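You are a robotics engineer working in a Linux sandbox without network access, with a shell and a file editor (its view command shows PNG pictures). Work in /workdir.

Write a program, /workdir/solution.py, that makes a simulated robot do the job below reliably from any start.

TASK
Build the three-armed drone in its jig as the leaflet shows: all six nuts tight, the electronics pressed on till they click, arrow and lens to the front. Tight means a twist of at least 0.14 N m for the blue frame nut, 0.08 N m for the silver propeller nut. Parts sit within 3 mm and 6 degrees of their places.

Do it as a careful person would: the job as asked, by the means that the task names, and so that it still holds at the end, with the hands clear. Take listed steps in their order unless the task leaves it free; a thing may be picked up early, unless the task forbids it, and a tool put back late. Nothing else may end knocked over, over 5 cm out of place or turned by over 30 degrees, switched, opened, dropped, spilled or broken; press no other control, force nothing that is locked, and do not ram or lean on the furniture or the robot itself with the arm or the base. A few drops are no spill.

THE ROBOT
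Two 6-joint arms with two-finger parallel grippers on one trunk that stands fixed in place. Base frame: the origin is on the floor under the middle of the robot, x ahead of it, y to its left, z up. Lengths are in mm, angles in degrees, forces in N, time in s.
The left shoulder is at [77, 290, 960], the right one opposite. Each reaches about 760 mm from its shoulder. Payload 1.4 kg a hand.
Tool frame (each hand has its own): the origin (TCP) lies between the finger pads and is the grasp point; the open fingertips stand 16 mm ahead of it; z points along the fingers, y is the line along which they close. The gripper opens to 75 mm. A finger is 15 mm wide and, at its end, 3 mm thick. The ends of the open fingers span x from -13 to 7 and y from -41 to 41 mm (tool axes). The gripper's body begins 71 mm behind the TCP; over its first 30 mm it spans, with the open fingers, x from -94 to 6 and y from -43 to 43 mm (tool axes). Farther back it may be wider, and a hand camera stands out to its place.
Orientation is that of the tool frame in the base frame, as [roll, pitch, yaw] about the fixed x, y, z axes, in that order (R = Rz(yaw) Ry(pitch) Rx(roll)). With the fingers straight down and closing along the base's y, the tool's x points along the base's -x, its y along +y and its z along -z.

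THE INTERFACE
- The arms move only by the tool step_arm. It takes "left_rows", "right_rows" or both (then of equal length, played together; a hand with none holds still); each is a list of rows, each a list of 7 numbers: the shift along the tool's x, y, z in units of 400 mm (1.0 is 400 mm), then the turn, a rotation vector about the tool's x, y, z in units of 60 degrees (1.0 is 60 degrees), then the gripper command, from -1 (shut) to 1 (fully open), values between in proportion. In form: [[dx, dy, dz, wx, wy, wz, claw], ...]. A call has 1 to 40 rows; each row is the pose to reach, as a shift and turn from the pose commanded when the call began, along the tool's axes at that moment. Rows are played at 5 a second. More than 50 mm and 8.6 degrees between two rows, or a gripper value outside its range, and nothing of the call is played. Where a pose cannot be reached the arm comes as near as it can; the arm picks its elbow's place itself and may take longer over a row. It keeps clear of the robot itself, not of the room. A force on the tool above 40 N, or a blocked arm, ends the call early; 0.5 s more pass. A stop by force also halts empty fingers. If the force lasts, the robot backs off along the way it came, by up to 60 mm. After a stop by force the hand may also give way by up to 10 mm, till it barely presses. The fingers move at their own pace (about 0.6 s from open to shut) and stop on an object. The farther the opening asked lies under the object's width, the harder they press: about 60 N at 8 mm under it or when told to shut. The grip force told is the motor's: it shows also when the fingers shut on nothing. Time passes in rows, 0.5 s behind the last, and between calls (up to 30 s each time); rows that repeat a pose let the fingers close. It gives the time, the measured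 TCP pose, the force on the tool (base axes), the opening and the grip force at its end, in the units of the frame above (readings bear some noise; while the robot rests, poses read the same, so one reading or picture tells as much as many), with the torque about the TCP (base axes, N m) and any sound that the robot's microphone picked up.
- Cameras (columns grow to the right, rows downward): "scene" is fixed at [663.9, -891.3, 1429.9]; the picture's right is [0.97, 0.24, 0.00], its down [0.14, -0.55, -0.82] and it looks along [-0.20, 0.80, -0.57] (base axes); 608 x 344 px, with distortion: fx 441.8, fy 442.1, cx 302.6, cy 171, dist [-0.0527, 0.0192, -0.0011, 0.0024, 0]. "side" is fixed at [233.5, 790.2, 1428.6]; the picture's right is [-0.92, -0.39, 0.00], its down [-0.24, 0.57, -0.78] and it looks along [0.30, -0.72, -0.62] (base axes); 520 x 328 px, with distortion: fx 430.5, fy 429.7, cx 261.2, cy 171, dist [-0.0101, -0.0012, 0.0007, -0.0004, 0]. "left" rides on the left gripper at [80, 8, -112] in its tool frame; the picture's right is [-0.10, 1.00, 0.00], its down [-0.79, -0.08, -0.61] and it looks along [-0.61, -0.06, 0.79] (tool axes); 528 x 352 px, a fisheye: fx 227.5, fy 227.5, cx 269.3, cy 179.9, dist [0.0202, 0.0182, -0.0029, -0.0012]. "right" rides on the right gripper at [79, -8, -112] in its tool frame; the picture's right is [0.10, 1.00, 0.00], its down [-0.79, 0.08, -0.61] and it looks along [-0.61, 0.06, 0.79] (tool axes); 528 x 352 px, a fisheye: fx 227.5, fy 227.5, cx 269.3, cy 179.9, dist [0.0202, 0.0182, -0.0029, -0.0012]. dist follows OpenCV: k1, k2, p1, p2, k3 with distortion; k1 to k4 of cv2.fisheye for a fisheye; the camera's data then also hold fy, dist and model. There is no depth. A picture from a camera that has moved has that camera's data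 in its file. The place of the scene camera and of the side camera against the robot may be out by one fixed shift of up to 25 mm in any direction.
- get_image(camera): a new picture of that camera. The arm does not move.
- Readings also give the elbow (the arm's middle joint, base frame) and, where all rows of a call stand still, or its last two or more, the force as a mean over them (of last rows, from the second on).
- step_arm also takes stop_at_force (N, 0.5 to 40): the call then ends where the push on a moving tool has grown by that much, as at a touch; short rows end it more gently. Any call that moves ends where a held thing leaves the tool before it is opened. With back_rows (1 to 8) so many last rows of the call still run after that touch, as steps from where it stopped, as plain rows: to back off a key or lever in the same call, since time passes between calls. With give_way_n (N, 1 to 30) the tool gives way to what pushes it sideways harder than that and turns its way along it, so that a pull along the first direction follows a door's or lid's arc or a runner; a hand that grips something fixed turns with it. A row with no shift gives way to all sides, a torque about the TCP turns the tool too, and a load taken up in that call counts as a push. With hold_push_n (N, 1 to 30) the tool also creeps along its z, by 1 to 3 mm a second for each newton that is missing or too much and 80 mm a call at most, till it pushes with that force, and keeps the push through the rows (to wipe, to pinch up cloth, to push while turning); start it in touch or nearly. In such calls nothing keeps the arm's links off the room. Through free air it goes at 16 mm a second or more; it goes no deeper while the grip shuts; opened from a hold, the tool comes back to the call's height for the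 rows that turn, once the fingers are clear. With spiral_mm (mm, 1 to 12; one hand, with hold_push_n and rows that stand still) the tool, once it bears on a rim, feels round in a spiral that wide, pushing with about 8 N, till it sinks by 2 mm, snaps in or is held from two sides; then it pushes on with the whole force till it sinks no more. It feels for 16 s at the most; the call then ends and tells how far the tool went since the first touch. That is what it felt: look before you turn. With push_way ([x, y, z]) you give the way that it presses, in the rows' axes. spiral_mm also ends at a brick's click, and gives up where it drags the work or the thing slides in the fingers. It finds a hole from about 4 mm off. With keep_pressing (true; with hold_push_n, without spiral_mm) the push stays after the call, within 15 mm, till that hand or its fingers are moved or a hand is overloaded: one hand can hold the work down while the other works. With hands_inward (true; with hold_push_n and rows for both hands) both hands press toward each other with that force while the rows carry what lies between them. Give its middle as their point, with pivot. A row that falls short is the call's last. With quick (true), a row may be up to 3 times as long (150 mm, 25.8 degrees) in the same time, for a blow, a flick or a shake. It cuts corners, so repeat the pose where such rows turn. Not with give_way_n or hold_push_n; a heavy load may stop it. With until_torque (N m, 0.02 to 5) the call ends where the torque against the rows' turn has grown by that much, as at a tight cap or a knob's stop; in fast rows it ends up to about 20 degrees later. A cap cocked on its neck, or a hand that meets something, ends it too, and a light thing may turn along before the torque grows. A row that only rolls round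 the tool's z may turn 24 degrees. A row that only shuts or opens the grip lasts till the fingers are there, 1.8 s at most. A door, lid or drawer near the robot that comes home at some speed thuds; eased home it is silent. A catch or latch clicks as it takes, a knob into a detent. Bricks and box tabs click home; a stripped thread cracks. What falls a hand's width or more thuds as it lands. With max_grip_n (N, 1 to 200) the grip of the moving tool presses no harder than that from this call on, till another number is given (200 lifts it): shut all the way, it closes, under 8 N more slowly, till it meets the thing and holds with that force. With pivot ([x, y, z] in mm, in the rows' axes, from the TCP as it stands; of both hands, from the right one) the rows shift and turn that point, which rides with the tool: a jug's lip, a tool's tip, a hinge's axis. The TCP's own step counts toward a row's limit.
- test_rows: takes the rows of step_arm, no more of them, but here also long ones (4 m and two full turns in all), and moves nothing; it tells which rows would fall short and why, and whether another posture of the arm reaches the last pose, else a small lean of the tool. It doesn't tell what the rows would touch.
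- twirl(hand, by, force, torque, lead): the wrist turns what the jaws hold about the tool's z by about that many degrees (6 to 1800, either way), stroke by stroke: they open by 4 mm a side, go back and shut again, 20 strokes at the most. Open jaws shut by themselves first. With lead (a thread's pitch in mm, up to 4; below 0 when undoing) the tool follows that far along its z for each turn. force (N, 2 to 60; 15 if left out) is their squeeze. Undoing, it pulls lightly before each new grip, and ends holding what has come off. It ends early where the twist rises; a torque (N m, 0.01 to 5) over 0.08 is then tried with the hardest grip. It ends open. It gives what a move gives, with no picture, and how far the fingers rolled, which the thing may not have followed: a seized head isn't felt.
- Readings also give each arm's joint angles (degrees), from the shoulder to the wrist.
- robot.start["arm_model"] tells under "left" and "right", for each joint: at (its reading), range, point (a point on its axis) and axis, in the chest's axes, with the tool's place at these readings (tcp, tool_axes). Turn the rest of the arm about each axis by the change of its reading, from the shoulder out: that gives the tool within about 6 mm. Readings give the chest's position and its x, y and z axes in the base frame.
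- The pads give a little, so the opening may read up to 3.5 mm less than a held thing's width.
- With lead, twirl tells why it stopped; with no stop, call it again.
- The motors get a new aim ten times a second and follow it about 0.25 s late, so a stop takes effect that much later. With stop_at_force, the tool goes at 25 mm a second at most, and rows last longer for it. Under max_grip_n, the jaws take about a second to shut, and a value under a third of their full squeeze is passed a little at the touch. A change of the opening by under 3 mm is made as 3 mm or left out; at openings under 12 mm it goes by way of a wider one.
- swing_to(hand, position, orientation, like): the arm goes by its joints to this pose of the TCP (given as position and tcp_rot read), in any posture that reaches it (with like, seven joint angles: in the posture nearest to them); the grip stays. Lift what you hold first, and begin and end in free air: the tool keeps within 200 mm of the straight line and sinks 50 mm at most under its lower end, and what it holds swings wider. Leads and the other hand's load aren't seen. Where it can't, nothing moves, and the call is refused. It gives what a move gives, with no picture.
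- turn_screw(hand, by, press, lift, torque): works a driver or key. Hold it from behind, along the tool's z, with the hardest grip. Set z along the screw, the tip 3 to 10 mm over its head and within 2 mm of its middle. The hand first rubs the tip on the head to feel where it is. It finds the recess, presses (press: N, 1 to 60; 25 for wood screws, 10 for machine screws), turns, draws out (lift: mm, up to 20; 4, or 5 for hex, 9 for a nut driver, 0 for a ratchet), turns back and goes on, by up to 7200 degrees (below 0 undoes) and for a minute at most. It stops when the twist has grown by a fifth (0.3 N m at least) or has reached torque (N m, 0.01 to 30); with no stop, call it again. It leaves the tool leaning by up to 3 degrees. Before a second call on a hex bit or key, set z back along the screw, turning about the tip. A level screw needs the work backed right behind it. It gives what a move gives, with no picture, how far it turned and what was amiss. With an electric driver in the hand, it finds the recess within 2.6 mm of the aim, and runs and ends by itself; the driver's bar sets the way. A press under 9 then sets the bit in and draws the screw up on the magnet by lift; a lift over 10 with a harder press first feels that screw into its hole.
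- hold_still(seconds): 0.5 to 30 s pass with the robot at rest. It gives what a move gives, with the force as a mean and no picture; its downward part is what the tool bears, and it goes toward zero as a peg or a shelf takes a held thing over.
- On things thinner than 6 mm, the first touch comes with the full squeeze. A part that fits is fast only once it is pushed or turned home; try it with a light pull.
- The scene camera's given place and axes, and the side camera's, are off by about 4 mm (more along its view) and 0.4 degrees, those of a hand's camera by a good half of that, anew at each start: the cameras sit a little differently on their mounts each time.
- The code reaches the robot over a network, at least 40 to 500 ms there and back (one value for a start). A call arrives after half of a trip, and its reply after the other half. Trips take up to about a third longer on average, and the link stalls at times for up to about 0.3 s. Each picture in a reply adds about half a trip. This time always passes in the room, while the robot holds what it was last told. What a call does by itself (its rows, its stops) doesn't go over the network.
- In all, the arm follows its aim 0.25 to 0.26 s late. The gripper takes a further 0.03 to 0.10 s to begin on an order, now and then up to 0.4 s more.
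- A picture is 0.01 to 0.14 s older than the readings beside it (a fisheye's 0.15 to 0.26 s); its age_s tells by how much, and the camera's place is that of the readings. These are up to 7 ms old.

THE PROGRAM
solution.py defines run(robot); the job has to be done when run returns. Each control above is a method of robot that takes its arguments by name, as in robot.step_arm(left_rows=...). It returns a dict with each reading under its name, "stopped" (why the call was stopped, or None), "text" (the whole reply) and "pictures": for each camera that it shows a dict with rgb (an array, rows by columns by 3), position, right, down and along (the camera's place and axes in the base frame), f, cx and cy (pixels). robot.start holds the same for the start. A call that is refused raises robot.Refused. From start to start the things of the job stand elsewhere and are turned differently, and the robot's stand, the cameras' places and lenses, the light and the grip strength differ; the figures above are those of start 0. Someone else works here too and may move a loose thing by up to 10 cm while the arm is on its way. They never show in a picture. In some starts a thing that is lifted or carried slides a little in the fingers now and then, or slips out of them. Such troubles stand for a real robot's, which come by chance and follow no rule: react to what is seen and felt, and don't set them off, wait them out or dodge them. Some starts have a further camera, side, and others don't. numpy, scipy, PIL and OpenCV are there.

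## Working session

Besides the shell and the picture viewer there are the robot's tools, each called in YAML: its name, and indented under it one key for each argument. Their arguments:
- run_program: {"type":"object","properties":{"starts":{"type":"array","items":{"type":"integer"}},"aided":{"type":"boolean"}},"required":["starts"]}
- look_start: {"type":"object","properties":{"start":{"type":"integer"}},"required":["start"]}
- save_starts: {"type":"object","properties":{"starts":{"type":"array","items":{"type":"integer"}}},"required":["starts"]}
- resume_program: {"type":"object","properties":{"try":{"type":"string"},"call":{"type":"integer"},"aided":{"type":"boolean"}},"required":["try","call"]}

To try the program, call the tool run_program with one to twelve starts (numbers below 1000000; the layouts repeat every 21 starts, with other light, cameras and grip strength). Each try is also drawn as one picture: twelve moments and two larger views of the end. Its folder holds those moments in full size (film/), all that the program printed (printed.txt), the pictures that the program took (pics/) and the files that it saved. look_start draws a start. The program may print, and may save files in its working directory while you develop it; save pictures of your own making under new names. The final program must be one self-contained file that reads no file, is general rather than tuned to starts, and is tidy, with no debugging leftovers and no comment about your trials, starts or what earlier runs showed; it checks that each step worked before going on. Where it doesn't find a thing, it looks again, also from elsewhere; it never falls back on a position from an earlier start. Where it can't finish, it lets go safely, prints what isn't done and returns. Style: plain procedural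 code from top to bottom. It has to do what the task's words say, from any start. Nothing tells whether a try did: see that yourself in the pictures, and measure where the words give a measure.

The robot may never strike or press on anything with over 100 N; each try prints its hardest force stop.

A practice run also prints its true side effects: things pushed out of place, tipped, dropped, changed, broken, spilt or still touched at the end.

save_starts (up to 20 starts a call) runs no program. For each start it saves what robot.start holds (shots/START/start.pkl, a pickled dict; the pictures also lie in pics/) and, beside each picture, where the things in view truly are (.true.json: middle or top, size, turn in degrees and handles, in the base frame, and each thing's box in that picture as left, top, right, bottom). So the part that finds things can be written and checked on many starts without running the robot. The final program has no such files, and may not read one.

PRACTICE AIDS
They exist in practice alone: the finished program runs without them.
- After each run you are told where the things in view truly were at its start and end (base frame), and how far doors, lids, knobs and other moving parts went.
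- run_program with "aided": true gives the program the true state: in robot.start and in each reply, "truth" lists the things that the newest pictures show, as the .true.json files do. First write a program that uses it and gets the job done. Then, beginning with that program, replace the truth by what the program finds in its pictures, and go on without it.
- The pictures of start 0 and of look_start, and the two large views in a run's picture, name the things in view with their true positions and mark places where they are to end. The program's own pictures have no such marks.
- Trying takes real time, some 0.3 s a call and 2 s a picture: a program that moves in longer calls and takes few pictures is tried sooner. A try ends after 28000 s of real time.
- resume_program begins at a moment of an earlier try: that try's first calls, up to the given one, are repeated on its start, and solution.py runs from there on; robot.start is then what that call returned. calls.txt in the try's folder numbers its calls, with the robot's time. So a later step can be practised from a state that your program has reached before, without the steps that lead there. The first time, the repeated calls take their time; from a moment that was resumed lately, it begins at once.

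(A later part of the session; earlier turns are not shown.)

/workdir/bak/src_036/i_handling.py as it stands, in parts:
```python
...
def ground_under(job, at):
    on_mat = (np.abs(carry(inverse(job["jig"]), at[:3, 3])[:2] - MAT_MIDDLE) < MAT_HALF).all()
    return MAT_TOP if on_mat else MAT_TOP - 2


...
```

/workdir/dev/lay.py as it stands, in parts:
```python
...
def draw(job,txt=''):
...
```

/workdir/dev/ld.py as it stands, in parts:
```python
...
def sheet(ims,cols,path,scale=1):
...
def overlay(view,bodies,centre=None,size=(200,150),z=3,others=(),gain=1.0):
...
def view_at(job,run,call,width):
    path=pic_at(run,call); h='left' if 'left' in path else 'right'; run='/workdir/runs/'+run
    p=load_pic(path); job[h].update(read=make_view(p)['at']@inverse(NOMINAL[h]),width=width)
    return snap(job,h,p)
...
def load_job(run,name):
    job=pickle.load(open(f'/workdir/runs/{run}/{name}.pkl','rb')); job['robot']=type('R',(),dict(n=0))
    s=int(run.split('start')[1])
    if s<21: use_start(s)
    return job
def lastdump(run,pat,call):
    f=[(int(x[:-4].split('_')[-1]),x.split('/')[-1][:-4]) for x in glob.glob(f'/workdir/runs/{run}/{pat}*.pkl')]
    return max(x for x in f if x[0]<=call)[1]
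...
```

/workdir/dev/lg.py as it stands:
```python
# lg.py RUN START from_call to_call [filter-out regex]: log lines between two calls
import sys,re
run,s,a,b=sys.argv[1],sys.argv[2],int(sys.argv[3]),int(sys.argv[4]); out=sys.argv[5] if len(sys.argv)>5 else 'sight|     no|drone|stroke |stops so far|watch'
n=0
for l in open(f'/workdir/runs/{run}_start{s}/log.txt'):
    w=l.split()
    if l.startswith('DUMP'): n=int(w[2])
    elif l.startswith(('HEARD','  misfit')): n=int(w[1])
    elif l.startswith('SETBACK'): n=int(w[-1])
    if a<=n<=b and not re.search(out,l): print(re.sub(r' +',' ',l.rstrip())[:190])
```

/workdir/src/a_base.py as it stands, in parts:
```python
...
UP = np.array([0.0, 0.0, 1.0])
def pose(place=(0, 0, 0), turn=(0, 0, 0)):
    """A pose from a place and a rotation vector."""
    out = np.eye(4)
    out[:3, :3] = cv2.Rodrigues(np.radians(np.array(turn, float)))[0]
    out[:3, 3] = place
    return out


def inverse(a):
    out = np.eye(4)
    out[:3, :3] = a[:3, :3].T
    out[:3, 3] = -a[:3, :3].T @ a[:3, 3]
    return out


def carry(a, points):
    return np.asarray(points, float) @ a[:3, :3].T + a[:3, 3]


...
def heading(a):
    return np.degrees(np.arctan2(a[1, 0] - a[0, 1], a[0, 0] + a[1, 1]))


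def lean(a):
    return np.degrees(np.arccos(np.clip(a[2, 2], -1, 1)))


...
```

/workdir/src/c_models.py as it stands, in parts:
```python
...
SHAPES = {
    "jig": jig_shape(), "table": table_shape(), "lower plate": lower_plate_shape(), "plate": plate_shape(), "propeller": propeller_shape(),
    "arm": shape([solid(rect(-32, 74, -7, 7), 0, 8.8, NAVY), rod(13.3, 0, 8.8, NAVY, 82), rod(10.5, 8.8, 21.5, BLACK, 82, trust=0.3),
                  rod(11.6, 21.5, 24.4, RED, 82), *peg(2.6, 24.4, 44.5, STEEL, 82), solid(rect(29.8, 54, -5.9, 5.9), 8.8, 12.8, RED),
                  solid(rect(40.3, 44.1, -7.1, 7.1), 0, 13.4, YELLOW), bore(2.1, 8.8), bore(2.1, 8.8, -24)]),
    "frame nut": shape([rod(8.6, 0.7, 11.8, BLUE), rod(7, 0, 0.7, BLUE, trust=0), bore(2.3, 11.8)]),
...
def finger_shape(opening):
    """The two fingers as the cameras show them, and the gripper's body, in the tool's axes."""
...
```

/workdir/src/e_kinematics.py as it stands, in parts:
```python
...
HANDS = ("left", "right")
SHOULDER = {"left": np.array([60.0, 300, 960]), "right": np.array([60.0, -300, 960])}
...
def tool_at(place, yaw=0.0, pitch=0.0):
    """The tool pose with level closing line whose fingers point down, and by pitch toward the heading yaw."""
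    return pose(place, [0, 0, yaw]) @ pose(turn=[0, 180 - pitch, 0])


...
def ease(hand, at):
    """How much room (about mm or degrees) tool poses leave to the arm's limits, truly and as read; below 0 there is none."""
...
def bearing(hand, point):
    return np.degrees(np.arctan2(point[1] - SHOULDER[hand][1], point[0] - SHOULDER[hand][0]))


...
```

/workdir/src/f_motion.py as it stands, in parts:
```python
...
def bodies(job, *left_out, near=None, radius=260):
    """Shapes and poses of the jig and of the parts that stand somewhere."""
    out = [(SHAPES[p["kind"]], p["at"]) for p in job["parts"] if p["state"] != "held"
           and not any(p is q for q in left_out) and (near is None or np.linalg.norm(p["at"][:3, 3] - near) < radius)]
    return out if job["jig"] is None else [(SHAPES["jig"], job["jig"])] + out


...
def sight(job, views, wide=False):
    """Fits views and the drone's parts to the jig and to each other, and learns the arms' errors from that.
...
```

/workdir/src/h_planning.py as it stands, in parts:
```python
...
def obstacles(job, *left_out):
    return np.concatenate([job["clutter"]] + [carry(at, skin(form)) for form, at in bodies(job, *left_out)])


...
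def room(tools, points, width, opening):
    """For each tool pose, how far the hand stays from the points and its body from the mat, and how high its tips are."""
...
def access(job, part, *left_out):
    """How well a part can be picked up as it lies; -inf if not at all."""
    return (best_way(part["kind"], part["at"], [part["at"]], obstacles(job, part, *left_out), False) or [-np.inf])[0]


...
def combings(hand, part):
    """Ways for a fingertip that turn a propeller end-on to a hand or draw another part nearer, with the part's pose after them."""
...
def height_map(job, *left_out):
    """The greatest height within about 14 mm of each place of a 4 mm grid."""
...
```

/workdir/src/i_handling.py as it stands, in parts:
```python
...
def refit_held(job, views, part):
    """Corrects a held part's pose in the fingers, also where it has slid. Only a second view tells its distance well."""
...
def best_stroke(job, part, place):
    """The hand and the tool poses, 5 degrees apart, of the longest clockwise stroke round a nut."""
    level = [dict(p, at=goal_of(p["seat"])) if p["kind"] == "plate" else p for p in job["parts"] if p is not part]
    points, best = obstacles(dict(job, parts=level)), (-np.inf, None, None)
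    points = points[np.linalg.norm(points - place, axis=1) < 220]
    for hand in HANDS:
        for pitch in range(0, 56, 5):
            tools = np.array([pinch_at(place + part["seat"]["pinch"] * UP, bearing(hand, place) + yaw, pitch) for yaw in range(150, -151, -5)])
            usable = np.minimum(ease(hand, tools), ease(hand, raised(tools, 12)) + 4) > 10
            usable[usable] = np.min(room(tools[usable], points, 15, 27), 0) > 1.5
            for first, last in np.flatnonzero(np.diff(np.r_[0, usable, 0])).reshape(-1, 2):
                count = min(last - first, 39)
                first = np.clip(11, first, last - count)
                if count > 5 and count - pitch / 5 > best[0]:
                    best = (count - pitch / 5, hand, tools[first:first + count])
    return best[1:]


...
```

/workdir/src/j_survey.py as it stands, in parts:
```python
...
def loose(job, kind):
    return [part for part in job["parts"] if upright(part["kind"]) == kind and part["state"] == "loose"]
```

```bash
cd /workdir && sed -i 's/if p\["kind"\] == "plate" else p for p in job\["parts"\] if p is not part\]/if p["kind"] == "plate" and "seat" in p else p for p in job["parts"] if p is not part]/' src/i_handling.py && cat > /tmp/d3.py <<'EOF'
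exec(open('/workdir/dev/ld.py').read()); exec(open('/workdir/dev/lay.py').read())
ims=[]
for s in (17,10,8,18):
    job=load_job(f'043_start{s}',lastdump(f'043_start{s}','seat0' if s in(17,8) else 'seat15',9999)); ims.append(draw(job,str(s)))
sheet(ims,2,'/tmp/pv.png')
job=load_job('043_start17',lastdump('043_start17','seat0',9999))
part=max(loose(job,'propeller'),key=radius); print(part['at'][:3,3],heading(part['at']),lean(part['at']))
points, heights = obstacles(job, part), height_map(job, part)
for hand in HANDS:
    for spots,after,handicap in combings(hand,part):
        then=access(job,dict(part,at=after),part)
        out=[]
        for roll,pitch in itertools.product((90,-90),range(21,60,3)):
            tip = tool_at(2.5 * UP, bearing(hand, spots[0]), pitch) @ pose(turn=roll * UP) @ pose([-1, 0, -15])
            tools = np.array([pose([*spot[:2], ground_under(job, spot)]) @ tip for spot in spots])
            e=ease(hand,tools).min()
            if e>3: out.append((roll,pitch,e.round(),room(tools[::3],points,0,0)[0].min().round(1)))
        print(hand,np.linalg.norm((part['at'][:3,3]-SHOULDER[hand])[:2]).round(),'then',round(then,1),handicap,[tuple(map(float,o)) for o in out])
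EOF
python /tmp/d3.py; grep -n "HARD\|COMB" runs/043_start17/log.txt runs/039_start17/log.txt | cut -c1-150; cat src/e_kinematics.py
```

```text
[748.41 -10.53 741.36] 69.42983277308225 3.492813695300531
left 755.0 then -inf 2.2 []
left 755.0 then -inf 3.4000000000000004 []
left 755.0 then -inf 4.2 []
left 755.0 then -inf 5.4 []
right 747.0 then -57.5 2.2 []
right 747.0 then -57.5 3.4000000000000004 [(90.0, 54.0, 6.0, -5.0), (90.0, 57.0, 12.0, -6.0), (-90.0, 54.0, 6.0, -3.0), (-90.0, 57.0, 12.0, -5.1)]
right 747.0 then -57.5 4.2 []
right 747.0 then -57.5 5.4 []
runs/043_start17/log.txt:63:HARD propeller -inf -inf [748.41 -10.53]
runs/043_start17/log.txt:64:HARD propeller nut -inf 0.6 [587.81 -15.67]
runs/043_start17/log.txt:77:HARD propeller -inf -inf [748.41 -10.53]
runs/043_start17/log.txt:78:HARD propeller nut -inf -4.26 [645.28  10.57]
runs/043_start17/log.txt:91:HARD propeller -inf -inf [748.41 -10.53]
runs/043_start17/log.txt:92:HARD propeller nut -inf 4.19 [511.17 -89.04]
runs/043_start17/log.txt:108:HARD propeller -inf -inf [748.41 -10.53]
runs/039_start17/log.txt:65:HARD propeller -inf -inf [748.63 -10.54]
runs/039_start17/log.txt:66:COMB propeller right [-41.38 -15.02   0.03] 54.0
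runs/039_start17/log.txt:73:HARD propeller nut -inf 0.52 [587.93 -15.76]
runs/039_start17/log.txt:86:HARD propeller nut -inf -3.57 [645.37  10.21]
runs/039_start17/log.txt:101:HARD propeller nut -inf 3.4 [511.46 -88.47]
runs/039_start17/log.txt:114:HARD propeller -inf -inf [751.42 -11.27]
runs/039_start17/log.txt:115:COMB propeller right [-41.45 -15.04  -0.3 ] 54.0
runs/039_start17/log.txt:122:HARD propeller -inf -inf [751.21 -10.88]

# ---------------------------------------------------------------- the arms' geometry

HANDS = ("left", "right")
SHOULDER = {"left": np.array([60.0, 300, 960]), "right": np.array([60.0, -300, 960])}
UPPER, FORE, BEND, WRIST, HAND, STEP = 264.0, 252.24, 13.76, 74.0, 166.6, 44.0
BOARD = np.array([176.0, 436, 862])  # front, side and top of the board that bears the shoulders
CORNERS = np.array([[7, 0, -35], [45, 0, -125]] + [[x, side * y, z] for side in (1, -1) for x, y, z in (
    (10, 50, -70), (-100, 50, -50), (-108, 50, -100), (95, 26, -105), (85, 26, -135))])  # of a hand with its camera
LEARNT = {hand: np.zeros(12) for hand in HANDS}  # the arms' errors, as far as they are known


def tool_at(place, yaw=0.0, pitch=0.0):
    """The tool pose with level closing line whose fingers point down, and by pitch toward the heading yaw."""
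    return pose(place, [0, 0, yaw]) @ pose(turn=[0, 180 - pitch, 0])


def joints_for(hand, at):
    """Joint angles for tool poses (... x 4 x 4), and how many mm of stretch the arm has left."""
    x, z = at[..., :3, 0], at[..., :3, 2]
    w = at[..., :3, 3] - STEP * x - HAND * z - SHOULDER[hand]
    swing = np.arctan2(w[..., 1], w[..., 0])
    out = np.stack([np.cos(swing), np.sin(swing), 0 * swing], -1)
    across = np.cross(UP, out)
    dip = np.arctan2(np.sum(z * out, -1), z[..., 2]) % (2 * np.pi)
    r, h = np.hypot(w[..., 0], w[..., 1]) - 20 - WRIST * np.sin(dip), w[..., 2] - WRIST * np.cos(dip)
    elbow = np.arccos(np.clip((r * r + h * h - UPPER ** 2 - FORE ** 2) / (2 * UPPER * FORE), -1, 1))
    lift = np.arctan2(r, h) - np.arctan2(FORE * np.sin(elbow), UPPER + FORE * np.cos(elbow))
    x0 = np.cos(dip)[..., None] * out - np.sin(dip)[..., None] * UP
    roll = np.arctan2(np.sum(x * np.cross(z, x0), -1), np.sum(x * x0, -1))
    q = np.stack([swing, lift, elbow, dip - lift - elbow, np.arcsin(np.clip(np.sum(z * across, -1), -1, 1)), roll], -1)
    return np.degrees(q) + [0, 0, BEND, -BEND, 90, 0], UPPER + FORE - np.hypot(r, h)


def tool_for(hand, q):
    swing, lift, elbow, wrist, sway, roll = np.radians(q)
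    out, across = np.array([np.cos(swing), np.sin(swing), 0]), np.array([-np.sin(swing), np.cos(swing), 0])
    upper, fore, last = (np.sin(a) * out + np.cos(a) * UP for a in (lift, lift + elbow - np.radians(BEND), lift + elbow + wrist))
    z, x0 = np.sin(sway) * last - np.cos(sway) * across, np.cross(across, last)
    x = np.cos(roll) * x0 + np.sin(roll) * np.cross(z, x0)
    at = np.eye(4)
    at[:3, :3] = np.c_[x, np.cross(z, x), z]
    at[:3, 3] = SHOULDER[hand] + 20 * out + UPPER * upper + FORE * fore + WRIST * last + HAND * z + STEP * x
    return at


def ease(hand, at):
    """How much room (about mm or degrees) tool poses leave to the arm's limits, truly and as read; below 0 there is none."""
    q, stretch = joints_for(hand, np.array([at, pose(-LEARNT[hand][9:]) @ at]))
    q[1] -= LEARNT[hand][:6]
    board = (np.abs(at[..., None, :3, 3] + CORNERS @ at[..., :3, :3].swapaxes(-1, -2)) - BOARD).max(-1).min(-1)
    return np.minimum(board, np.min([stretch, 88 - abs(q[..., 3]), 85 - abs(q[..., 4] - 90), 118 - abs(q[..., 5]), 165 - q[..., 2],
                                     100 - abs(q[..., 0]), q[..., 1] + 40], (0, 1)))


def toward_shoulder(hand, at):
    return unit((SHOULDER[hand] - at[:3, 3]) * [1, 1, 0])


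def reach_to(points):
    """The level distance of points from the nearer shoulder."""
    return np.min([np.linalg.norm(points[..., :2] - SHOULDER[hand][:2], axis=-1) for hand in HANDS], 0)


def bearing(hand, point):
    return np.degrees(np.arctan2(point[1] - SHOULDER[hand][1], point[0] - SHOULDER[hand][0]))


def other(hand):
    return HANDS[hand == "left"]
```

View /tmp/pv.png

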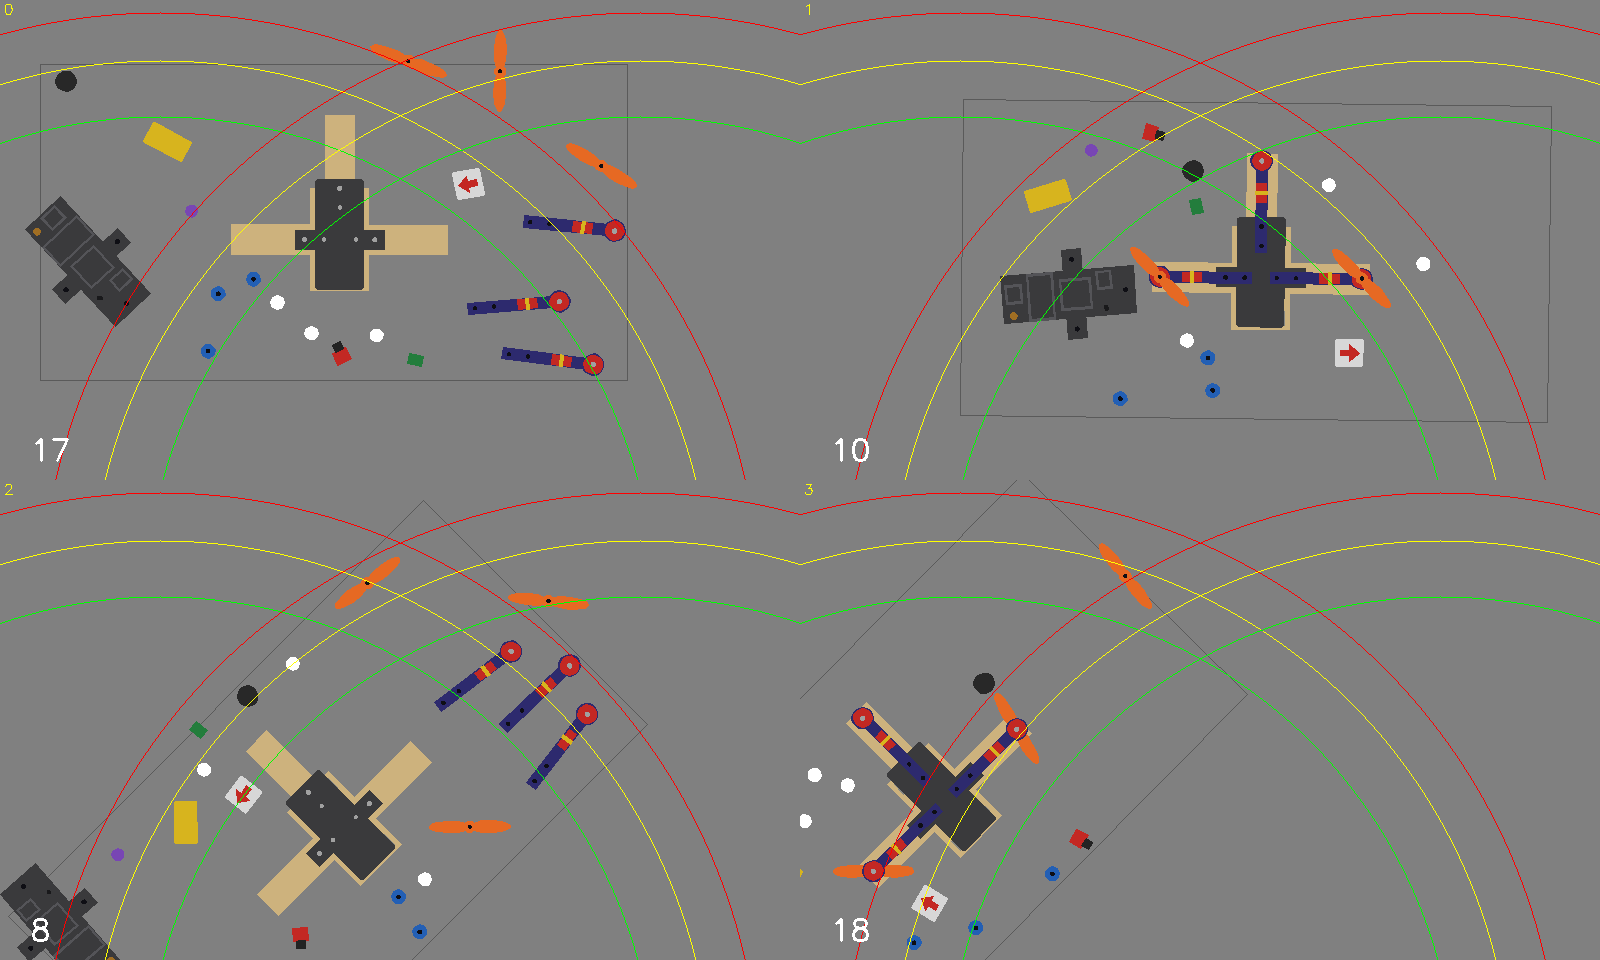

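```bash
cd /workdir && python dev/lg.py 043 2 207 300 'sight|     no|drone|stroke |stops so far' | cut -c1-170 | head -90
```

```text
DUMP seat14 207 t 413.4
PLAN propeller right 1.44 True (0, 180, 0, 5.5) [ 476.02 -100.57]
take propeller right (0, 180, 0, 5.5) 0.97 [-3.96 -1.46 1.25 0.52 0.33 -0.58] [ 421.03 -346.5 743.68]
 TRUTH orange propeller [ -51.49 -370.22 3. ] [101.0, 14.0, 8.0] -20.9 {'tilt': 0, 'foot_top_z': [742.0, 750.0]}
 miss [-0.21 -0.67 0.87] 0.91 None 1.01
 miss [-0.35 0.45 1. ] 0.91 2.08 0.94
 width 12.9 [ 0.5 0.29 -0.99 -0.08 -0.17 0.28]
 slid [-0.51 0.16 -2.93 -0.32 4.54 -0.41] 0.75
 held [-0.51 0.16 -2.93 -0.32 4.54 -0.41] 0.75
DUMP held14 217 t 433.3
 watch [306.53 19.47 856.75] [-3.4 -1.04 -0.76 -0.21 0.18 -0.35]
 depth 0.59 98.0 -2.46
 held [ 1.28 -0.29 -2.08 -0.2 1.36 0.15] 0.67
 misfit 222 [ 1.23 0.74 -24.11 1.41 0.62 -0. ] F [0.2 0.5 0.7] lag [-0.47 1.13 2.92] at [ -1.01 -126.42 81.62]
 depth 0.72 93.0 -0.77
 held [ 0.23 -0.1 -0.79 -0.2 0.7 0.13] 0.7
 misfit 225 [ -0.92 0.72 -15.27 0.82 0.38 -0. ] F [ 0.2 -0.1 0.5] lag [0.03 0.91 3.12] at [ 1.13 -126.4 72.8 ]
 depth 0.62 92.0 0.26
 held [-0.09 0.05 0.26 -0.13 0.4 -0.03] 0.8
 misfit 228 [-0.74 0.75 -6.02 1.27 0.5 -0.01] F [ 0.6 -0.5 4.9] lag [ 0.42 1.14 11.45] at [ 2.11 -126.49 63.72]
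 depth 0.66 92.0 -0.19
 held [ 0.04 0. -0.19 -0.19 -0.1 0.05] 0.82
 misfit 232 [-0.78 0.67 -6.01 1.4 0.46 -0.01] F [-0.8 -0.1 4.7] lag [ 0.99 0.23 11.38] at [ 2.08 -126.51 63.64]
 depth 0.67 91.0 -0.08
 held [ 0.07 -0.02 -0.04 -0.07 0.12 0.01] 0.82
 misfit 236 [-0.39 1.14 -6.17 1.63 0.47 -0.01] F [0.3 0.1 5.3] lag [ 0.7 -0.22 11.4 ] at [ 1.86 -126.99 63.75]
 depth 0.68 93.0 -0.12
 held [ 0.03 -0.02 -0.13 -0.13 -0.02 0. ] 0.81
 misfit 240 [ 0.23 0.64 -5.86 1.36 0.44 -0.01] F [-0.6 -0.1 6.1] lag [ 0.65 -0.29 11.1 ] at [ 1.51 -126.45 63.64]
 depth 0.72 94.0 0.51
 held [-0.31 0.07 0.4 -0.21 -0.23 0.06] 0.82
 misfit 244 [ 0.17 0.38 -5.92 1.39 0.1 -0. ] F [ 0.2 -1.2 4.3] lag [ 0.84 -1.54 11.25] at [ 1.6 -126.2 63.58]
 depth 0.71 91.0 0.14
 held [-0.06 0.03 0.15 -0.28 -0.38 0.13] 0.82
 misfit 248 [-0.53 -0.42 -5.87 1.05 -0.08 -0. ] F [0.8 0.7 4.9] lag [ 2.38 -0.73 11.12] at [ 2.95 -125.1 63.41]
 depth 0.73 92.0 -0.22
 held [ 0.06 -0.02 -0.23 -0.18 0.03 0. ] 0.82
 misfit 252 [ 0.34 0.07 -5.69 1.23 -0.23 -0.01] F [0.1 0.8 4.6] lag [ 1.95 -0.56 11.18] at [ 2.19 -125.53 63.44]
 depth 0.69 92.0 0.13
 held [-0.12 0.01 0.08 -0.24 -0.21 0.06] 0.84
 misfit 256 [ 0.1 0.1 -5.82 1.23 -0.73 -0. ] F [-0.4 -0.1 4.1] lag [ 1.2 -1.09 11.16] at [ 1.92 -125.65 63.43]
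 watch [308.81 19.87 857.67] [-1.72 -2.93 0.12 -0.26 0.14 -0.19]
 depth 0.68 97.0 -0.34
 held [ 0.35 0.1 -0.15 -0.21 -0.01 -0.01] 0.71
 misfit 261 [ 0.68 -2.76 -25.77 0.03 -0.03 0. ] F [ 0.1 -1.1 1.5] lag [-0.58 1.41 4.91] at [ 0.51 -122.91 83.46]
 depth 0.71 93.0 -0.3
 held [ 0.13 0.03 -0.27 -0.1 0.49 -0.09] 0.71
 misfit 264 [ -0.15 0.3 -22.3 0.28 0. -0. ] F [0.4 0.7 0.7] lag [-0.6 1.46 3.38] at [ 1.41 -126. 79.92]
 depth 0.72 93.0 -0.14
 held [ 0.06 -0.03 -0.13 -0.13 0. 0.15] 0.74
 misfit 267 [ -1.18 -0.72 -17.73 0.37 0.22 -0. ] F [ 0.1 -0.3 2.7] lag [0.42 2.33 6.71] at [ 2.59 -125.03 75.23]
 depth 0.69 94.0 0.6
 held [-0.3 -0.01 0.53 -0.2 -0.43 0.05] 0.74
 misfit 270 [ -0.2 0.46 -14.81 -0.03 -0.49 0. ] F [-0.1 -0.7 -0.1] lag [0.4 1.16 4.21] at [ 1.39 -126.13 72.35]
 depth 0.71 91.0 -0.51
 held [ 0.16 -0.06 -0.5 0.04 0.42 0.09] 0.86
 misfit 273 [-0.57 1.25 -6.23 0.3 0.07 -0. ] F [-0.5 -0.2 4. ] lag [ 0.45 0.9 13.15] at [ 1.97 -127.19 63.93]
 depth 0.75 92.0 0.72
 held [-0.34 0.04 0.66 -0.03 -0.29 -0.01] 0.81
 misfit 277 [-0.4 1.12 -5.71 0.23 0.01 -0. ] F [-1.3 0.3 4.9] lag [ 0.93 -0.23 13.43] at [ 2.23 -127.12 63.6 ]
 depth 0.57 91.0 -0.73
 held [ 0.28 -0.08 -0.67 -0.14 -0.08 0.11] 0.84
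 misfit 281 [-0.44 1.96 -5.54 0.32 0.04 -0. ] F [-1.2 -0.1 6. ] lag [ 1.58 -1.47 12.77] at [ 2.5 -128.12 63.38]
 depth 0.75 91.0 0.49
 held [-0.17 0.1 0.49 0.05 0.2 -0.07] 0.83
 misfit 285 [ 0.03 0.68 -6.1 0.83 0.26 -0. ] F [ 0.5 -0.9 4. ] lag [ 1.09 -0.45 13.49] at [ 2.38 -126.99 63.79]
 depth 0.73 91.0 0.01
 held [-0.04 0. 0. -0.05 -0.19 0.06] 0.86
 misfit 289 [ 0.04 0.66 -6.31 0.83 0.09 -0. ] F [-0.9 -0.9 3.3] lag [ 1.34 -1.57 13.18] at [ 2.46 -127.08 63.73]
 depth 0.68 92.0 -0.08
 held [-0.04 -0.02 -0.11 -0.08 -0.1 0.04] 0.84
 misfit 293 [ 0.42 -0.3 -5.91 0.58 0.12 -0. ] F [ 0.2 -1.1 6.5] lag [ 0.84 -1.03 13.25] at [ 1.63 -125.61 63.63]
 depth 0.7 93.0 0.3
 held [-0.09 0.04 0.32 -0. -0.16 -0.02] 0.84
 misfit 297 [-0.3 -0.6 -5.92 0.53 -0.08 -0. ] F [-0.6 -0.4 7.1] lag [ 2.4 -0.71 13.66] at [ 3.16 -125.08 63.68]
SETBACK the propeller does not go onto its seat 297
 put down [ 1.07 0.54 2.99 0.11 -0.18 0.32] [-1.2 0.6 6.1]
 found propeller 0.88 1.0 [ 425.01 -344.47 742.7 ] 159.22 0.35
PLAN propeller right 2.47 True (0, 180, 10, 5.5) [ 478.09 -100.72]
take propeller right (0, 180, 10, 5.5) 0.96 [-1.62 -0.84 0.98 0.05 0.2 -0.15] [ 423.39 -345.31 743.68]
 TRUTH orange propeller [ -49.49 -369.22 3. ] [101.0, 14.0, 8.0] -20.9 {'tilt': 0, 'foot_top_z': [742.0, 750.0]}
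 miss [-1.66 -1.56 -0.88] 0.91 None 0.22
 miss [ 0.98 -0.12 0.23] 0.89 1.85 0.21
 width 12.9 [-0.99 0.24 -0.06 -0.02 0.01 0.17]
 slid [-0.8 -0.49 0.01 -0.18 0.59 -1.27] 0.72
 held [-0.8 -0.49 0.01 -0.18 0.59 -1.27] 0.72
```

```bash
cd /workdir && cat dev/pv.py; sed -n 5,30p dev/ld.py; sed -n 55,100p dev/ld.py; grep -n "" runs/043_start2/calls.txt | sed -n 212,232p | cut -c1-100
```

```text
# usage: pv.py run firstcall lastcall [crop]  -> /tmp/pv.png : the program's pictures between two calls
import sys,glob,re,cv2,numpy as np
run='/workdir/runs/'+sys.argv[1]; a,b=int(sys.argv[2]),int(sys.argv[3]); crop=len(sys.argv)>4
calls=[int(re.match(r'\s*(\d+)',l).group(1)) for l in open(run+'/calls.txt') if 'get_image' in l]
pics=sorted(glob.glob(run+'/pics/*.png'),key=lambda p:int(re.match(r'\d+',p.split('/')[-1]).group()))
pics=pics[len(pics)-len(calls):] if len(pics)>=len(calls) else pics; calls=calls[len(calls)-len(pics):]
ims=[]
for c,p in zip(calls,pics):
    if a<=c<=b:
        im=cv2.imread(p)
        if crop: im=cv2.resize(im[100:270,170:370],None,fx=2,fy=2,interpolation=cv2.INTER_CUBIC)
        cv2.putText(im,str(c),(3,16),0,0.6,(0,255,255),2); ims.append(im)
if len(ims)>12: ims=[ims[int(i)] for i in np.linspace(0,len(ims)-1,12)]
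cols=4 if crop else 3; H=max(i.shape[0] for i in ims);W=max(i.shape[1] for i in ims); cols=min(cols,len(ims))
out=np.zeros(((len(ims)+cols-1)//cols*H,cols*W,3),np.uint8)
for k,i in enumerate(ims): out[k//cols*H:k//cols*H+i.shape[0],k%cols*W:k%cols*W+i.shape[1]]=i
cv2.imwrite('/tmp/pv.png',out); print(len(ims))
def sheet(ims,cols,path,scale=1):
    ims=[np.clip(i,0,255).astype(np.uint8) for i in ims]
    ims=[cv2.resize(i,None,fx=scale,fy=scale,interpolation=cv2.INTER_CUBIC) if scale!=1 else i for i in ims]
    H=max(i.shape[0] for i in ims);W=max(i.shape[1] for i in ims)
    rows=(len(ims)+cols-1)//cols
    out=np.zeros((rows*H,cols*W,3),np.uint8)
    for k,i in enumerate(ims):
        out[k//cols*H:k//cols*H+i.shape[0],k%cols*W:k%cols*W+i.shape[1]]=i
        cv2.putText(out,str(k),(k%cols*W+3,k//cols*H+14),0,0.5,(255,255,0),1)
    cv2.imwrite(path,out[:,:,::-1])
def overlay(view,bodies,centre=None,size=(200,150),z=3,others=(),gain=1.0):
    c=view['c'] if centre is None else project(view,np.array(centre,float))
    o=c-np.array(size)/2
    M=np.array([[z,0,-o[0]*z],[0,z,-o[1]*z]],float)
    im=np.clip(cv2.warpAffine(view['rgb']*gain,M,(int(size[0]*z),int(size[1]*z)),flags=cv2.INTER_CUBIC),0,255).astype(np.uint8).copy()
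    for k,(f,a) in enumerate(bodies):
        e=outline(view,f,a,list(others)+[b for j,b in enumerate(bodies) if j!=k],spacing=max(1.0,4/z),most=3000)
        for p in e['pixels']:
            q=(p-o)*z
            if 0<=q[0]<im.shape[1]-1 and 0<=q[1]<im.shape[0]-1: im[int(round(q[1])),int(round(q[0]))]=(0,255,0)
    return im
def orthov(view,at,w,h,res):
    u,v=np.meshgrid(np.arange(-w/2,w/2,res),np.arange(h/2,-h/2,-res))
    X=carry(at,np.stack([u,v,0*u],-1))
    return cv2.remap(view['rgb'],np.float32(project(view,X)),None,cv2.INTER_CUBIC)
np.set_printoptions(suppress=True,precision=2,linewidth=200)
def truth(*a): pass
def pic_at(run,call):
    import re
    run='/workdir/runs/'+run
    calls=[int(re.match(r'\s*(\d+)',l).group(1)) for l in open(run+'/calls.txt') if 'get_image' in l]
    pics=sorted(glob.glob(run+'/pics/*.png'),key=lambda p:int(re.match(r'\d+',p.split('/')[-1]).group()))
    return pics[len(pics)-len(calls)+calls.index(call)]
def view_at(job,run,call,width):
    path=pic_at(run,call); h='left' if 'left' in path else 'right'; run='/workdir/runs/'+run
    p=load_pic(path); job[h].update(read=make_view(p)['at']@inverse(NOMINAL[h]),width=width)
    return snap(job,h,p)
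def take_readings0(j,st): j["clicks"]=0; take_readings(j,dict(st,text=""))
def _nom():
    st=pickle.load(open('/workdir/shots/0/start.pkl','rb')); j={k:{} for k in HANDS}; take_readings0(j,st)
    return {h:inverse(j[h]['read'])@make_view(st['pictures'][h])['at'] for h in HANDS}
NOMINAL=_nom()
def use_start(s):
    st=pickle.load(open(f'/workdir/shots/{s%21}/start.pkl','rb')); j={k:{} for k in HANDS}; take_readings0(j,st)
    NOMINAL.update({h:inverse(j[h]['read'])@make_view(st['pictures'][h])['at'] for h in HANDS})
def calls_of(run):
    import re
    return [int(re.match(r'\s*(\d+)',l).group(1)) for l in open('/workdir/runs/'+run+'/calls.txt') if 'get_image' in l]
def load_job(run,name):
    job=pickle.load(open(f'/workdir/runs/{run}/{name}.pkl','rb')); job['robot']=type('R',(),dict(n=0))
    s=int(run.split('start')[1])
    if s<21: use_start(s)
    return job
def lastdump(run,pat,call):
    f=[(int(x[:-4].split('_')[-1]),x.split('/')[-1][:-4]) for x in glob.glob(f'/workdir/runs/{run}/{pat}*.pkl')]
    return max(x for x in f if x[0]<=call)[1]
def pair(run,call):
    job=load_job(run,lastdump(run,'held',call)); h=[h for h in HANDS if job[h]['held']][0]
    return job,h,[view_at(job,run,call-1,job[h]['width']),view_at(job,run,call,75)]
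def shift_of(run,call):
    """my call count minus calls.txt's (run 039 counted refused calls)"""
    T=[(int(l.split()[0]),float(l.split()[1])) for l in open(f'/workdir/runs/{run}/calls.txt') if l.split()[0].isdigit()]
    best=0
    for l in open(f'/workdir/runs/{run}/log.txt'):
        w=l.split()
        if l.startswith('DUMP held') and int(w[2])<=call:
            n,t=int(w[2]),float(w[4]); best=n-min(T,key=lambda e:abs(e[1]-t-0.5)+0.001*abs(e[0]-n))[0]
    return best
def pair(run,call):
    job=load_job(run,lastdump(run,'held',call)); h=[h for h in HANDS if job[h]['held']][0]; C=calls_of(run)
    call=next(c for c in range(call,call-8,-1) if c in C and c-1 in C and h in pic_at(run,c-1) and other(h) in pic_at(run,c)) if not shift_of(run,call) else min((c for c in C if c-1 in C),key=lambda c:abs(c-call+shift_of(run,call)) if abs(c-call)<12 else 99)
    return job,h,[view_at(job,run,call-1,job[h]['width']),view_at(job,run,call,75)]
212:212 426.8 s get_image
213:213 430.1 s step_arm
214:214 430.2 s get_image
215:215 431.5 s step_arm
216:216 433.3 s step_arm
217:217 433.4 s get_image
218:218 440.2 s step_arm
219:219 445.4 s step_arm
220:220 448.2 s step_arm
221:221 448.3 s get_image
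222:222 448.5 s get_image
223:223 453.3 s step_arm
224:224 453.4 s get_image
225:225 453.6 s get_image
226:226 456.5 s step_arm
227:227 456.6 s get_image
228:228 456.8 s get_image
229:229 459.3 s step_arm
230:230 461.5 s step_arm
231:231 461.6 s get_image
232:232 461.8 s get_image
```

```bash
cd /workdir && cat > /tmp/d4.py <<'EOF'
exec(open('/workdir/dev/ld.py').read())
run='043_start2'
ims=[]
job=load_job(run,lastdump(run,'held14',230)); h='right'; part=job[h]['held']; seat=job['seats'][14]
for c in (214,217):
    v=view_at(job,run,c,12.9 if c>215 else 29); ims.append(overlay(v,[(SHAPES['propeller'],v['tool']@part['grip'])] if c>215 else [],carry(v['tool'],[0,0,10]),(130,100),4))
for c in (222,228):
    vs=[view_at(job,run,c-1,12.9),view_at(job,run,c,75)]; sight(job,vs); refit_held(job,vs,part)
    for v in vs: ims.append(overlay(v,[(SHAPES['propeller'],vs[0]['tool']@part['grip']),(finger_shape(12.9),vs[0]['tool'])]+bodies(job,near=vs[0]['tool'][:3,3],radius=90)[1:],carry(vs[0]['tool'],[0,0,10]),(130,100),4))
    print(inverse(part['grip'])[:3,3])
sheet(ims,3,'/tmp/pv.png')
EOF
python /tmp/d4.py
```

```text
    sight [0.72 0.78] [1144.  912.] [-2.6  -1.37 -0.81 -0.67  0.21 -0.04] [ 0.11  1.05 -0.07  0.5   0.18  0.12]
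    depth 0.58 98.0 -2.48
    held [ 1.3  -0.28 -2.09 -0.21  1.37  0.15] 0.65
[-1.44 -0.2  10.19]
    sight [0.76 0.75] [1125.  898.] [-1.11 -1.92 -0.04 -0.54  0.15 -0.04] [-0.04  0.63 -0.16  0.37  0.16  0.11]
    depth 0.62 93.0 -0.23
    held [-0.03 -0.05 -0.29 -0.14  0.82  0.09] 0.81
[-1.3  -0.28  9.92]
```

View /tmp/pv.png

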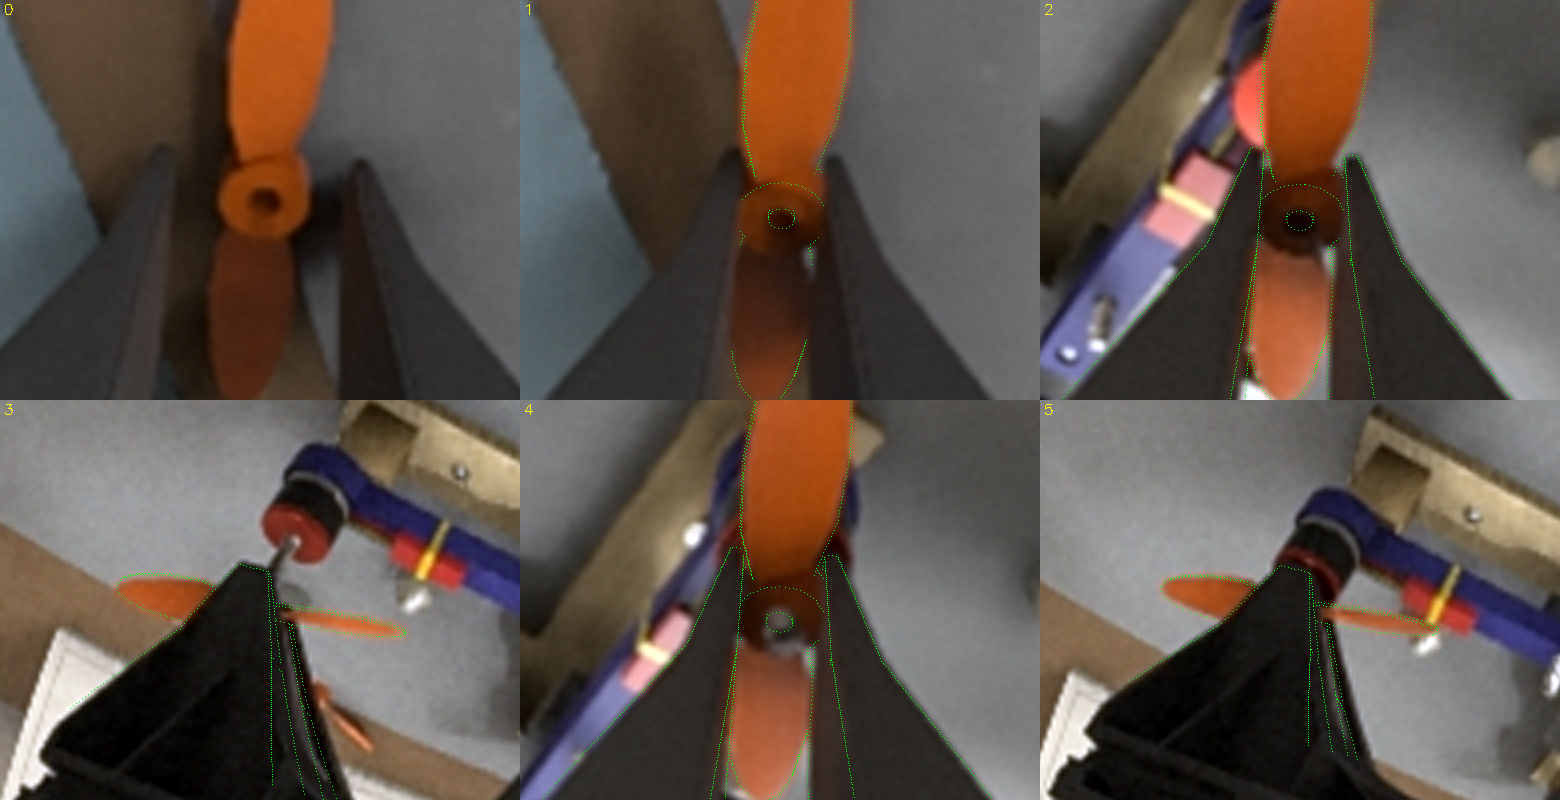

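```bash
cd /workdir && python dev/lg.py 043 8 55 84 '     no|drone|stroke |stops so far' | cut -c1-200 | head -40; echo; python dev/lg.py 043 8 182 300 'sight|     no|drone|stroke |stops so far|depth|held' | cut -c1-200 | head -50
```

```text
SETBACK the frame nut is not where it was 66
 sight [0.89] [528.] [ 0.56 0.12 -0.17 -0.06 -0.08 0.15]
 found frame nut 0.98 0.96 [181.17 109.15 742.18] -4.37 0.1
HARD frame nut -15.8 -10.56 [181.17 109.15]
PLAN frame nut left -4.18 False (0, 0, -10, 5.5) [378.06 164.41]
 sight [0.] [0.] [0. 0. 0. 0. 0. 0.]
take frame nut left (0, 0, -10, 5.5) 0.0 [0. 0. 0. 0. 0. 0.] [181.17 109.15 742.18]
 TRUTH blue frame nut [-118. 176.73 5. ] [18.0, 18.0, 12.0] -89.06 {'tilt': 0, 'foot_top_z': [742.0, 754.0]}
SETBACK the frame nut is not where it was 74
 sight [0.88] [533.] [ 0.25 -0.05 -0.43 0.04 0.04 0.13]
 found frame nut 0.97 0.93 [181.5 109.52 742.18] -3.47 0.05
HARD frame nut -15.77 -9.3 [181.5 109.52]
PLAN frame nut left -3.55 False (0, 0, -10, 5.5) [378.06 164.41]
 sight [0.] [0.] [0. 0. 0. 0. 0. 0.]
take frame nut left (0, 0, -10, 5.5) 0.0 [0. 0. 0. 0. 0. 0.] [181.5 109.52 742.18]
 TRUTH blue frame nut [-118. 176.73 5. ] [18.0, 18.0, 12.0] -89.06 {'tilt': 0, 'foot_top_z': [742.0, 754.0]}
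SETBACK the frame nut is not where it was 80
REFUSED left it found no way there; nothing moved
 sight [0.86] [529.] [ 0.47 0.05 -0.09 -0.02 -0.09 0.09]
 found frame nut 0.83 0.96 [181.34 109.41 742.13] -119.35 0.13
HARD frame nut -15.38 -9.54 [181.34 109.41]
PLAN frame nut left -3.67 False (0, 120, -10, 5.5) [378.06 164.41]

DUMP seat1 182 t 486.2
PLAN arm right 1.74 True (0, 0, 10, 5.5) [421.37 38.26]
take arm right (0, 0, 10, 5.5) 0.8 [ 1.33 -2.82 0.89 -1.18 0.22 -0.15] [ 538.33 -155.2 742.46]
 TRUTH motor arm [ -54.15 -290.74 21. ] [128.0, 27.0, 44.0] -91.06 {'tilt': 0, 'foot_top_z': [742.0, 786.0]}
 miss [-0.78 -0.69 -1.98] 0.78 None 1.72
 miss [-0.74 1.48 1.5 ] 0.71 -1.63 1.58
 width 12.9 [ 1.26 0.5 -1.77 0.05 -0.46 -0.01]
 watch [564.37 130.76 853.4 ] [-2.32 0.7 2.43 -0.02 -0.02 0.35]
 misfit 197 [ 1.67 -2. -27.33 -0.6 -0.71 -0.2 ] F [-1.4 -0.4 0.1] lag [-1.2 1.69 2.5 ] at [ 0.28 -42.04 58.02]
 misfit 200 [ 0.95 0.76 -24.59 -0.38 -0.16 0.08] F [ 0.3 0.2 -0.9] lag [-2.13 0.59 -1.19] at [ -1.17 -44.45 55.26]
 misfit 203 [ 1.22 0.04 -27.53 -0.54 0.34 -0.05] F [ 0.2 0.1 -0.2] lag [-3.03 0.86 -0.98] at [ -0.77 -43.73 58.18]
 misfit 206 [ -0.81 0.02 -22.73 -0.43 0.64 -0.21] F [ 0. 0.4 -0.3] lag [-1.6 0.86 2.82] at [ 0.65 -45.11 53.37]
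 misfit 209 [ -0.2 0.73 -19.81 -0.37 0.86 -0.03] F [ 0.6 0.1 -0.1] lag [-2.34 0.25 0.21] at [ -0.52 -45.03 50.49]
 misfit 213 [-0.21 0.7 -9.84 -0.39 1.22 -0.13] F [ 2. 1.9 -0.2] lag [-1.1 0.8 -0.1] at [ -0.4 -44.97 40.51]
 misfit 218 [-0.24 0.65 -9.72 -0.47 1.3 -0.3 ] F [-0.7 0.2 0.8] lag [-1.1 0.1 -0.8] at [ -0.35 -44.93 40.42]
 misfit 223 [ -0.84 0.05 -10.16 -0.68 1.5 0.32] F [ 0.6 0.1 -0.6] lag [-0.5 0.4 0.2] at [ 0.58 -44.98 40.75]
 misfit 228 [ -0.55 0.34 -10.09 -0.57 1.4 0.2 ] F [0.2 0.3 0.1] lag [-0.4 0.3 0.1] at [ 0.23 -44.94 40.73]
 misfit 233 [-0.29 0.55 -6.7 -0.69 1.49 -0.17] F [-0.3 0.4 0.1] lag [-0.4 0.2 0.1] at [ -0.09 -44.94 37.37]
 misfit 238 [-0.18 0.69 -7.7 -0.58 1.11 -0.16] F [ 0.4 1. -0.1] lag [-0.8 -1. -1. ] at [ -0.6 -44.87 38.39]
REFUSED right it found no way there; nothing moved
 misfit 242 [-0.12 0.74 -4.58 -0.57 1.28 0.23] F [ 0.1 0.4 -0.4] lag [0. 0. 0.] at [ -0.68 -44.8 35.29]
 watch [563.56 130.8 853.58] [-0.98 -0.52 1.71 0.1 -0.08 0.22]
 misfit 247 [ -0.31 -2.43 -28.74 -0.53 0.2 0.41] F [ 0. 0.7 -1.2] lag [0.46 2.1 2.59] at [ 1.55 -42.78 59.43]
 misfit 250 [ 1.44 0.12 -28.89 -0.06 -0.37 -0.35] F [-0.4 -0.6 0.3] lag [-0.65 1.54 2.93] at [ -1.51 -43.37 59.57]
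 misfit 253 [ 0. 0.38 -18.7 0.04 0.22 0.2 ] F [ 0.8 1.7 -0.2] lag [-0.67 1.59 1.98] at [ -0.63 -44.57 49.32]
 misfit 257 [ -0.59 -0.14 -13.97 -0.1 0.24 0.24] F [ 0.4 -0.6 -1.2] lag [-0.3 0.2 0.4] at [ 0.26 -44.57 44.75]
 misfit 260 [ 2.21 1.03 -23.94 0.94 0.16 -0.29] F [-1.6 -1.3 2.2] lag [-2.03 0.93 5.91] at [ -2.46 -44.02 54.01]
 misfit 263 [ -0.17 0.65 -17.64 0.58 -0.28 0.08] F [ 0.4 1.2 -1.3] lag [-1.62 1.03 0.83] at [ -0.62 -44.93 48.13]
 misfit 267 [ -0.42 0.31 -16.23 0.53 -0.19 0.06] F [ 0. 0.4 -0.6] lag [-0.4 0.3 0.3] at [ -0.17 -44.95 46.75]
 misfit 270 [ -0.25 0.56 -20.72 0.29 -0.44 0.2 ] F [-1.6 -0.8 -0.1] lag [-1.76 1.5 3.11] at [ -0.58 -44.85 51.33]
 misfit 274 [ -0.12 0.56 -15.59 0.24 -0.35 0.12] F [-1. -2. -0.8] lag [-0.8 -0.4 0. ] at [ -0.64 -44.78 46.25]
 misfit 277 [ 1.32 -0.67 -23.61 0.9 0.03 0.05] F [1.9 0.3 3.2] lag [-1.26 0.86 6.06] at [ -0.88 -43.71 53.68]
 misfit 280 [ -0.82 0.11 -20.29 0.19 -0.35 -0.01] F [-0.2 0.1 0.3] lag [-1.5 1.48 3.25] at [ 0.4 -45.16 50.78]
 misfit 284 [ -0.68 0.04 -17.39 0.13 -0.16 -0.03] F [-0.4 1.3 -0.8] lag [-1. 0.4 0.2] at [ 0.41 -44.96 47.92]
 misfit 287 [ 0.14 -0.4 -19.66 0.14 -0.2 0.15] F [-0.2 -0.3 -0.1] lag [-1.42 1.53 2.43] at [ 0.05 -43.83 50.27]
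 misfit 291 [ 0.46 -0.1 -13.08 0.29 -0.06 0.02] F [1. 0.7 0.3] lag [ 0.1 0.4 -0.5] at [ -0.62 -43.71 43.74]
 misfit 294 [ -0.63 -0.09 -19.9 -0.05 0.01 0.22] F [-0.4 0.1 -0.2] lag [-0.56 1.13 3.22] at [ 0.92 -44.53 50.51]
 misfit 298 [ -0.15 0.37 -14.06 0.11 -0.09 0.31] F [ 0.4 -0.4 0.4] lag [-0.7 0.3 0.1] at [ 0.45 -44.42 44.77]
SETBACK the arm does not go onto its seat 298
```

```bash
cd /workdir && python dev/pv.py 043_start8 58 80
```

```text
6
```

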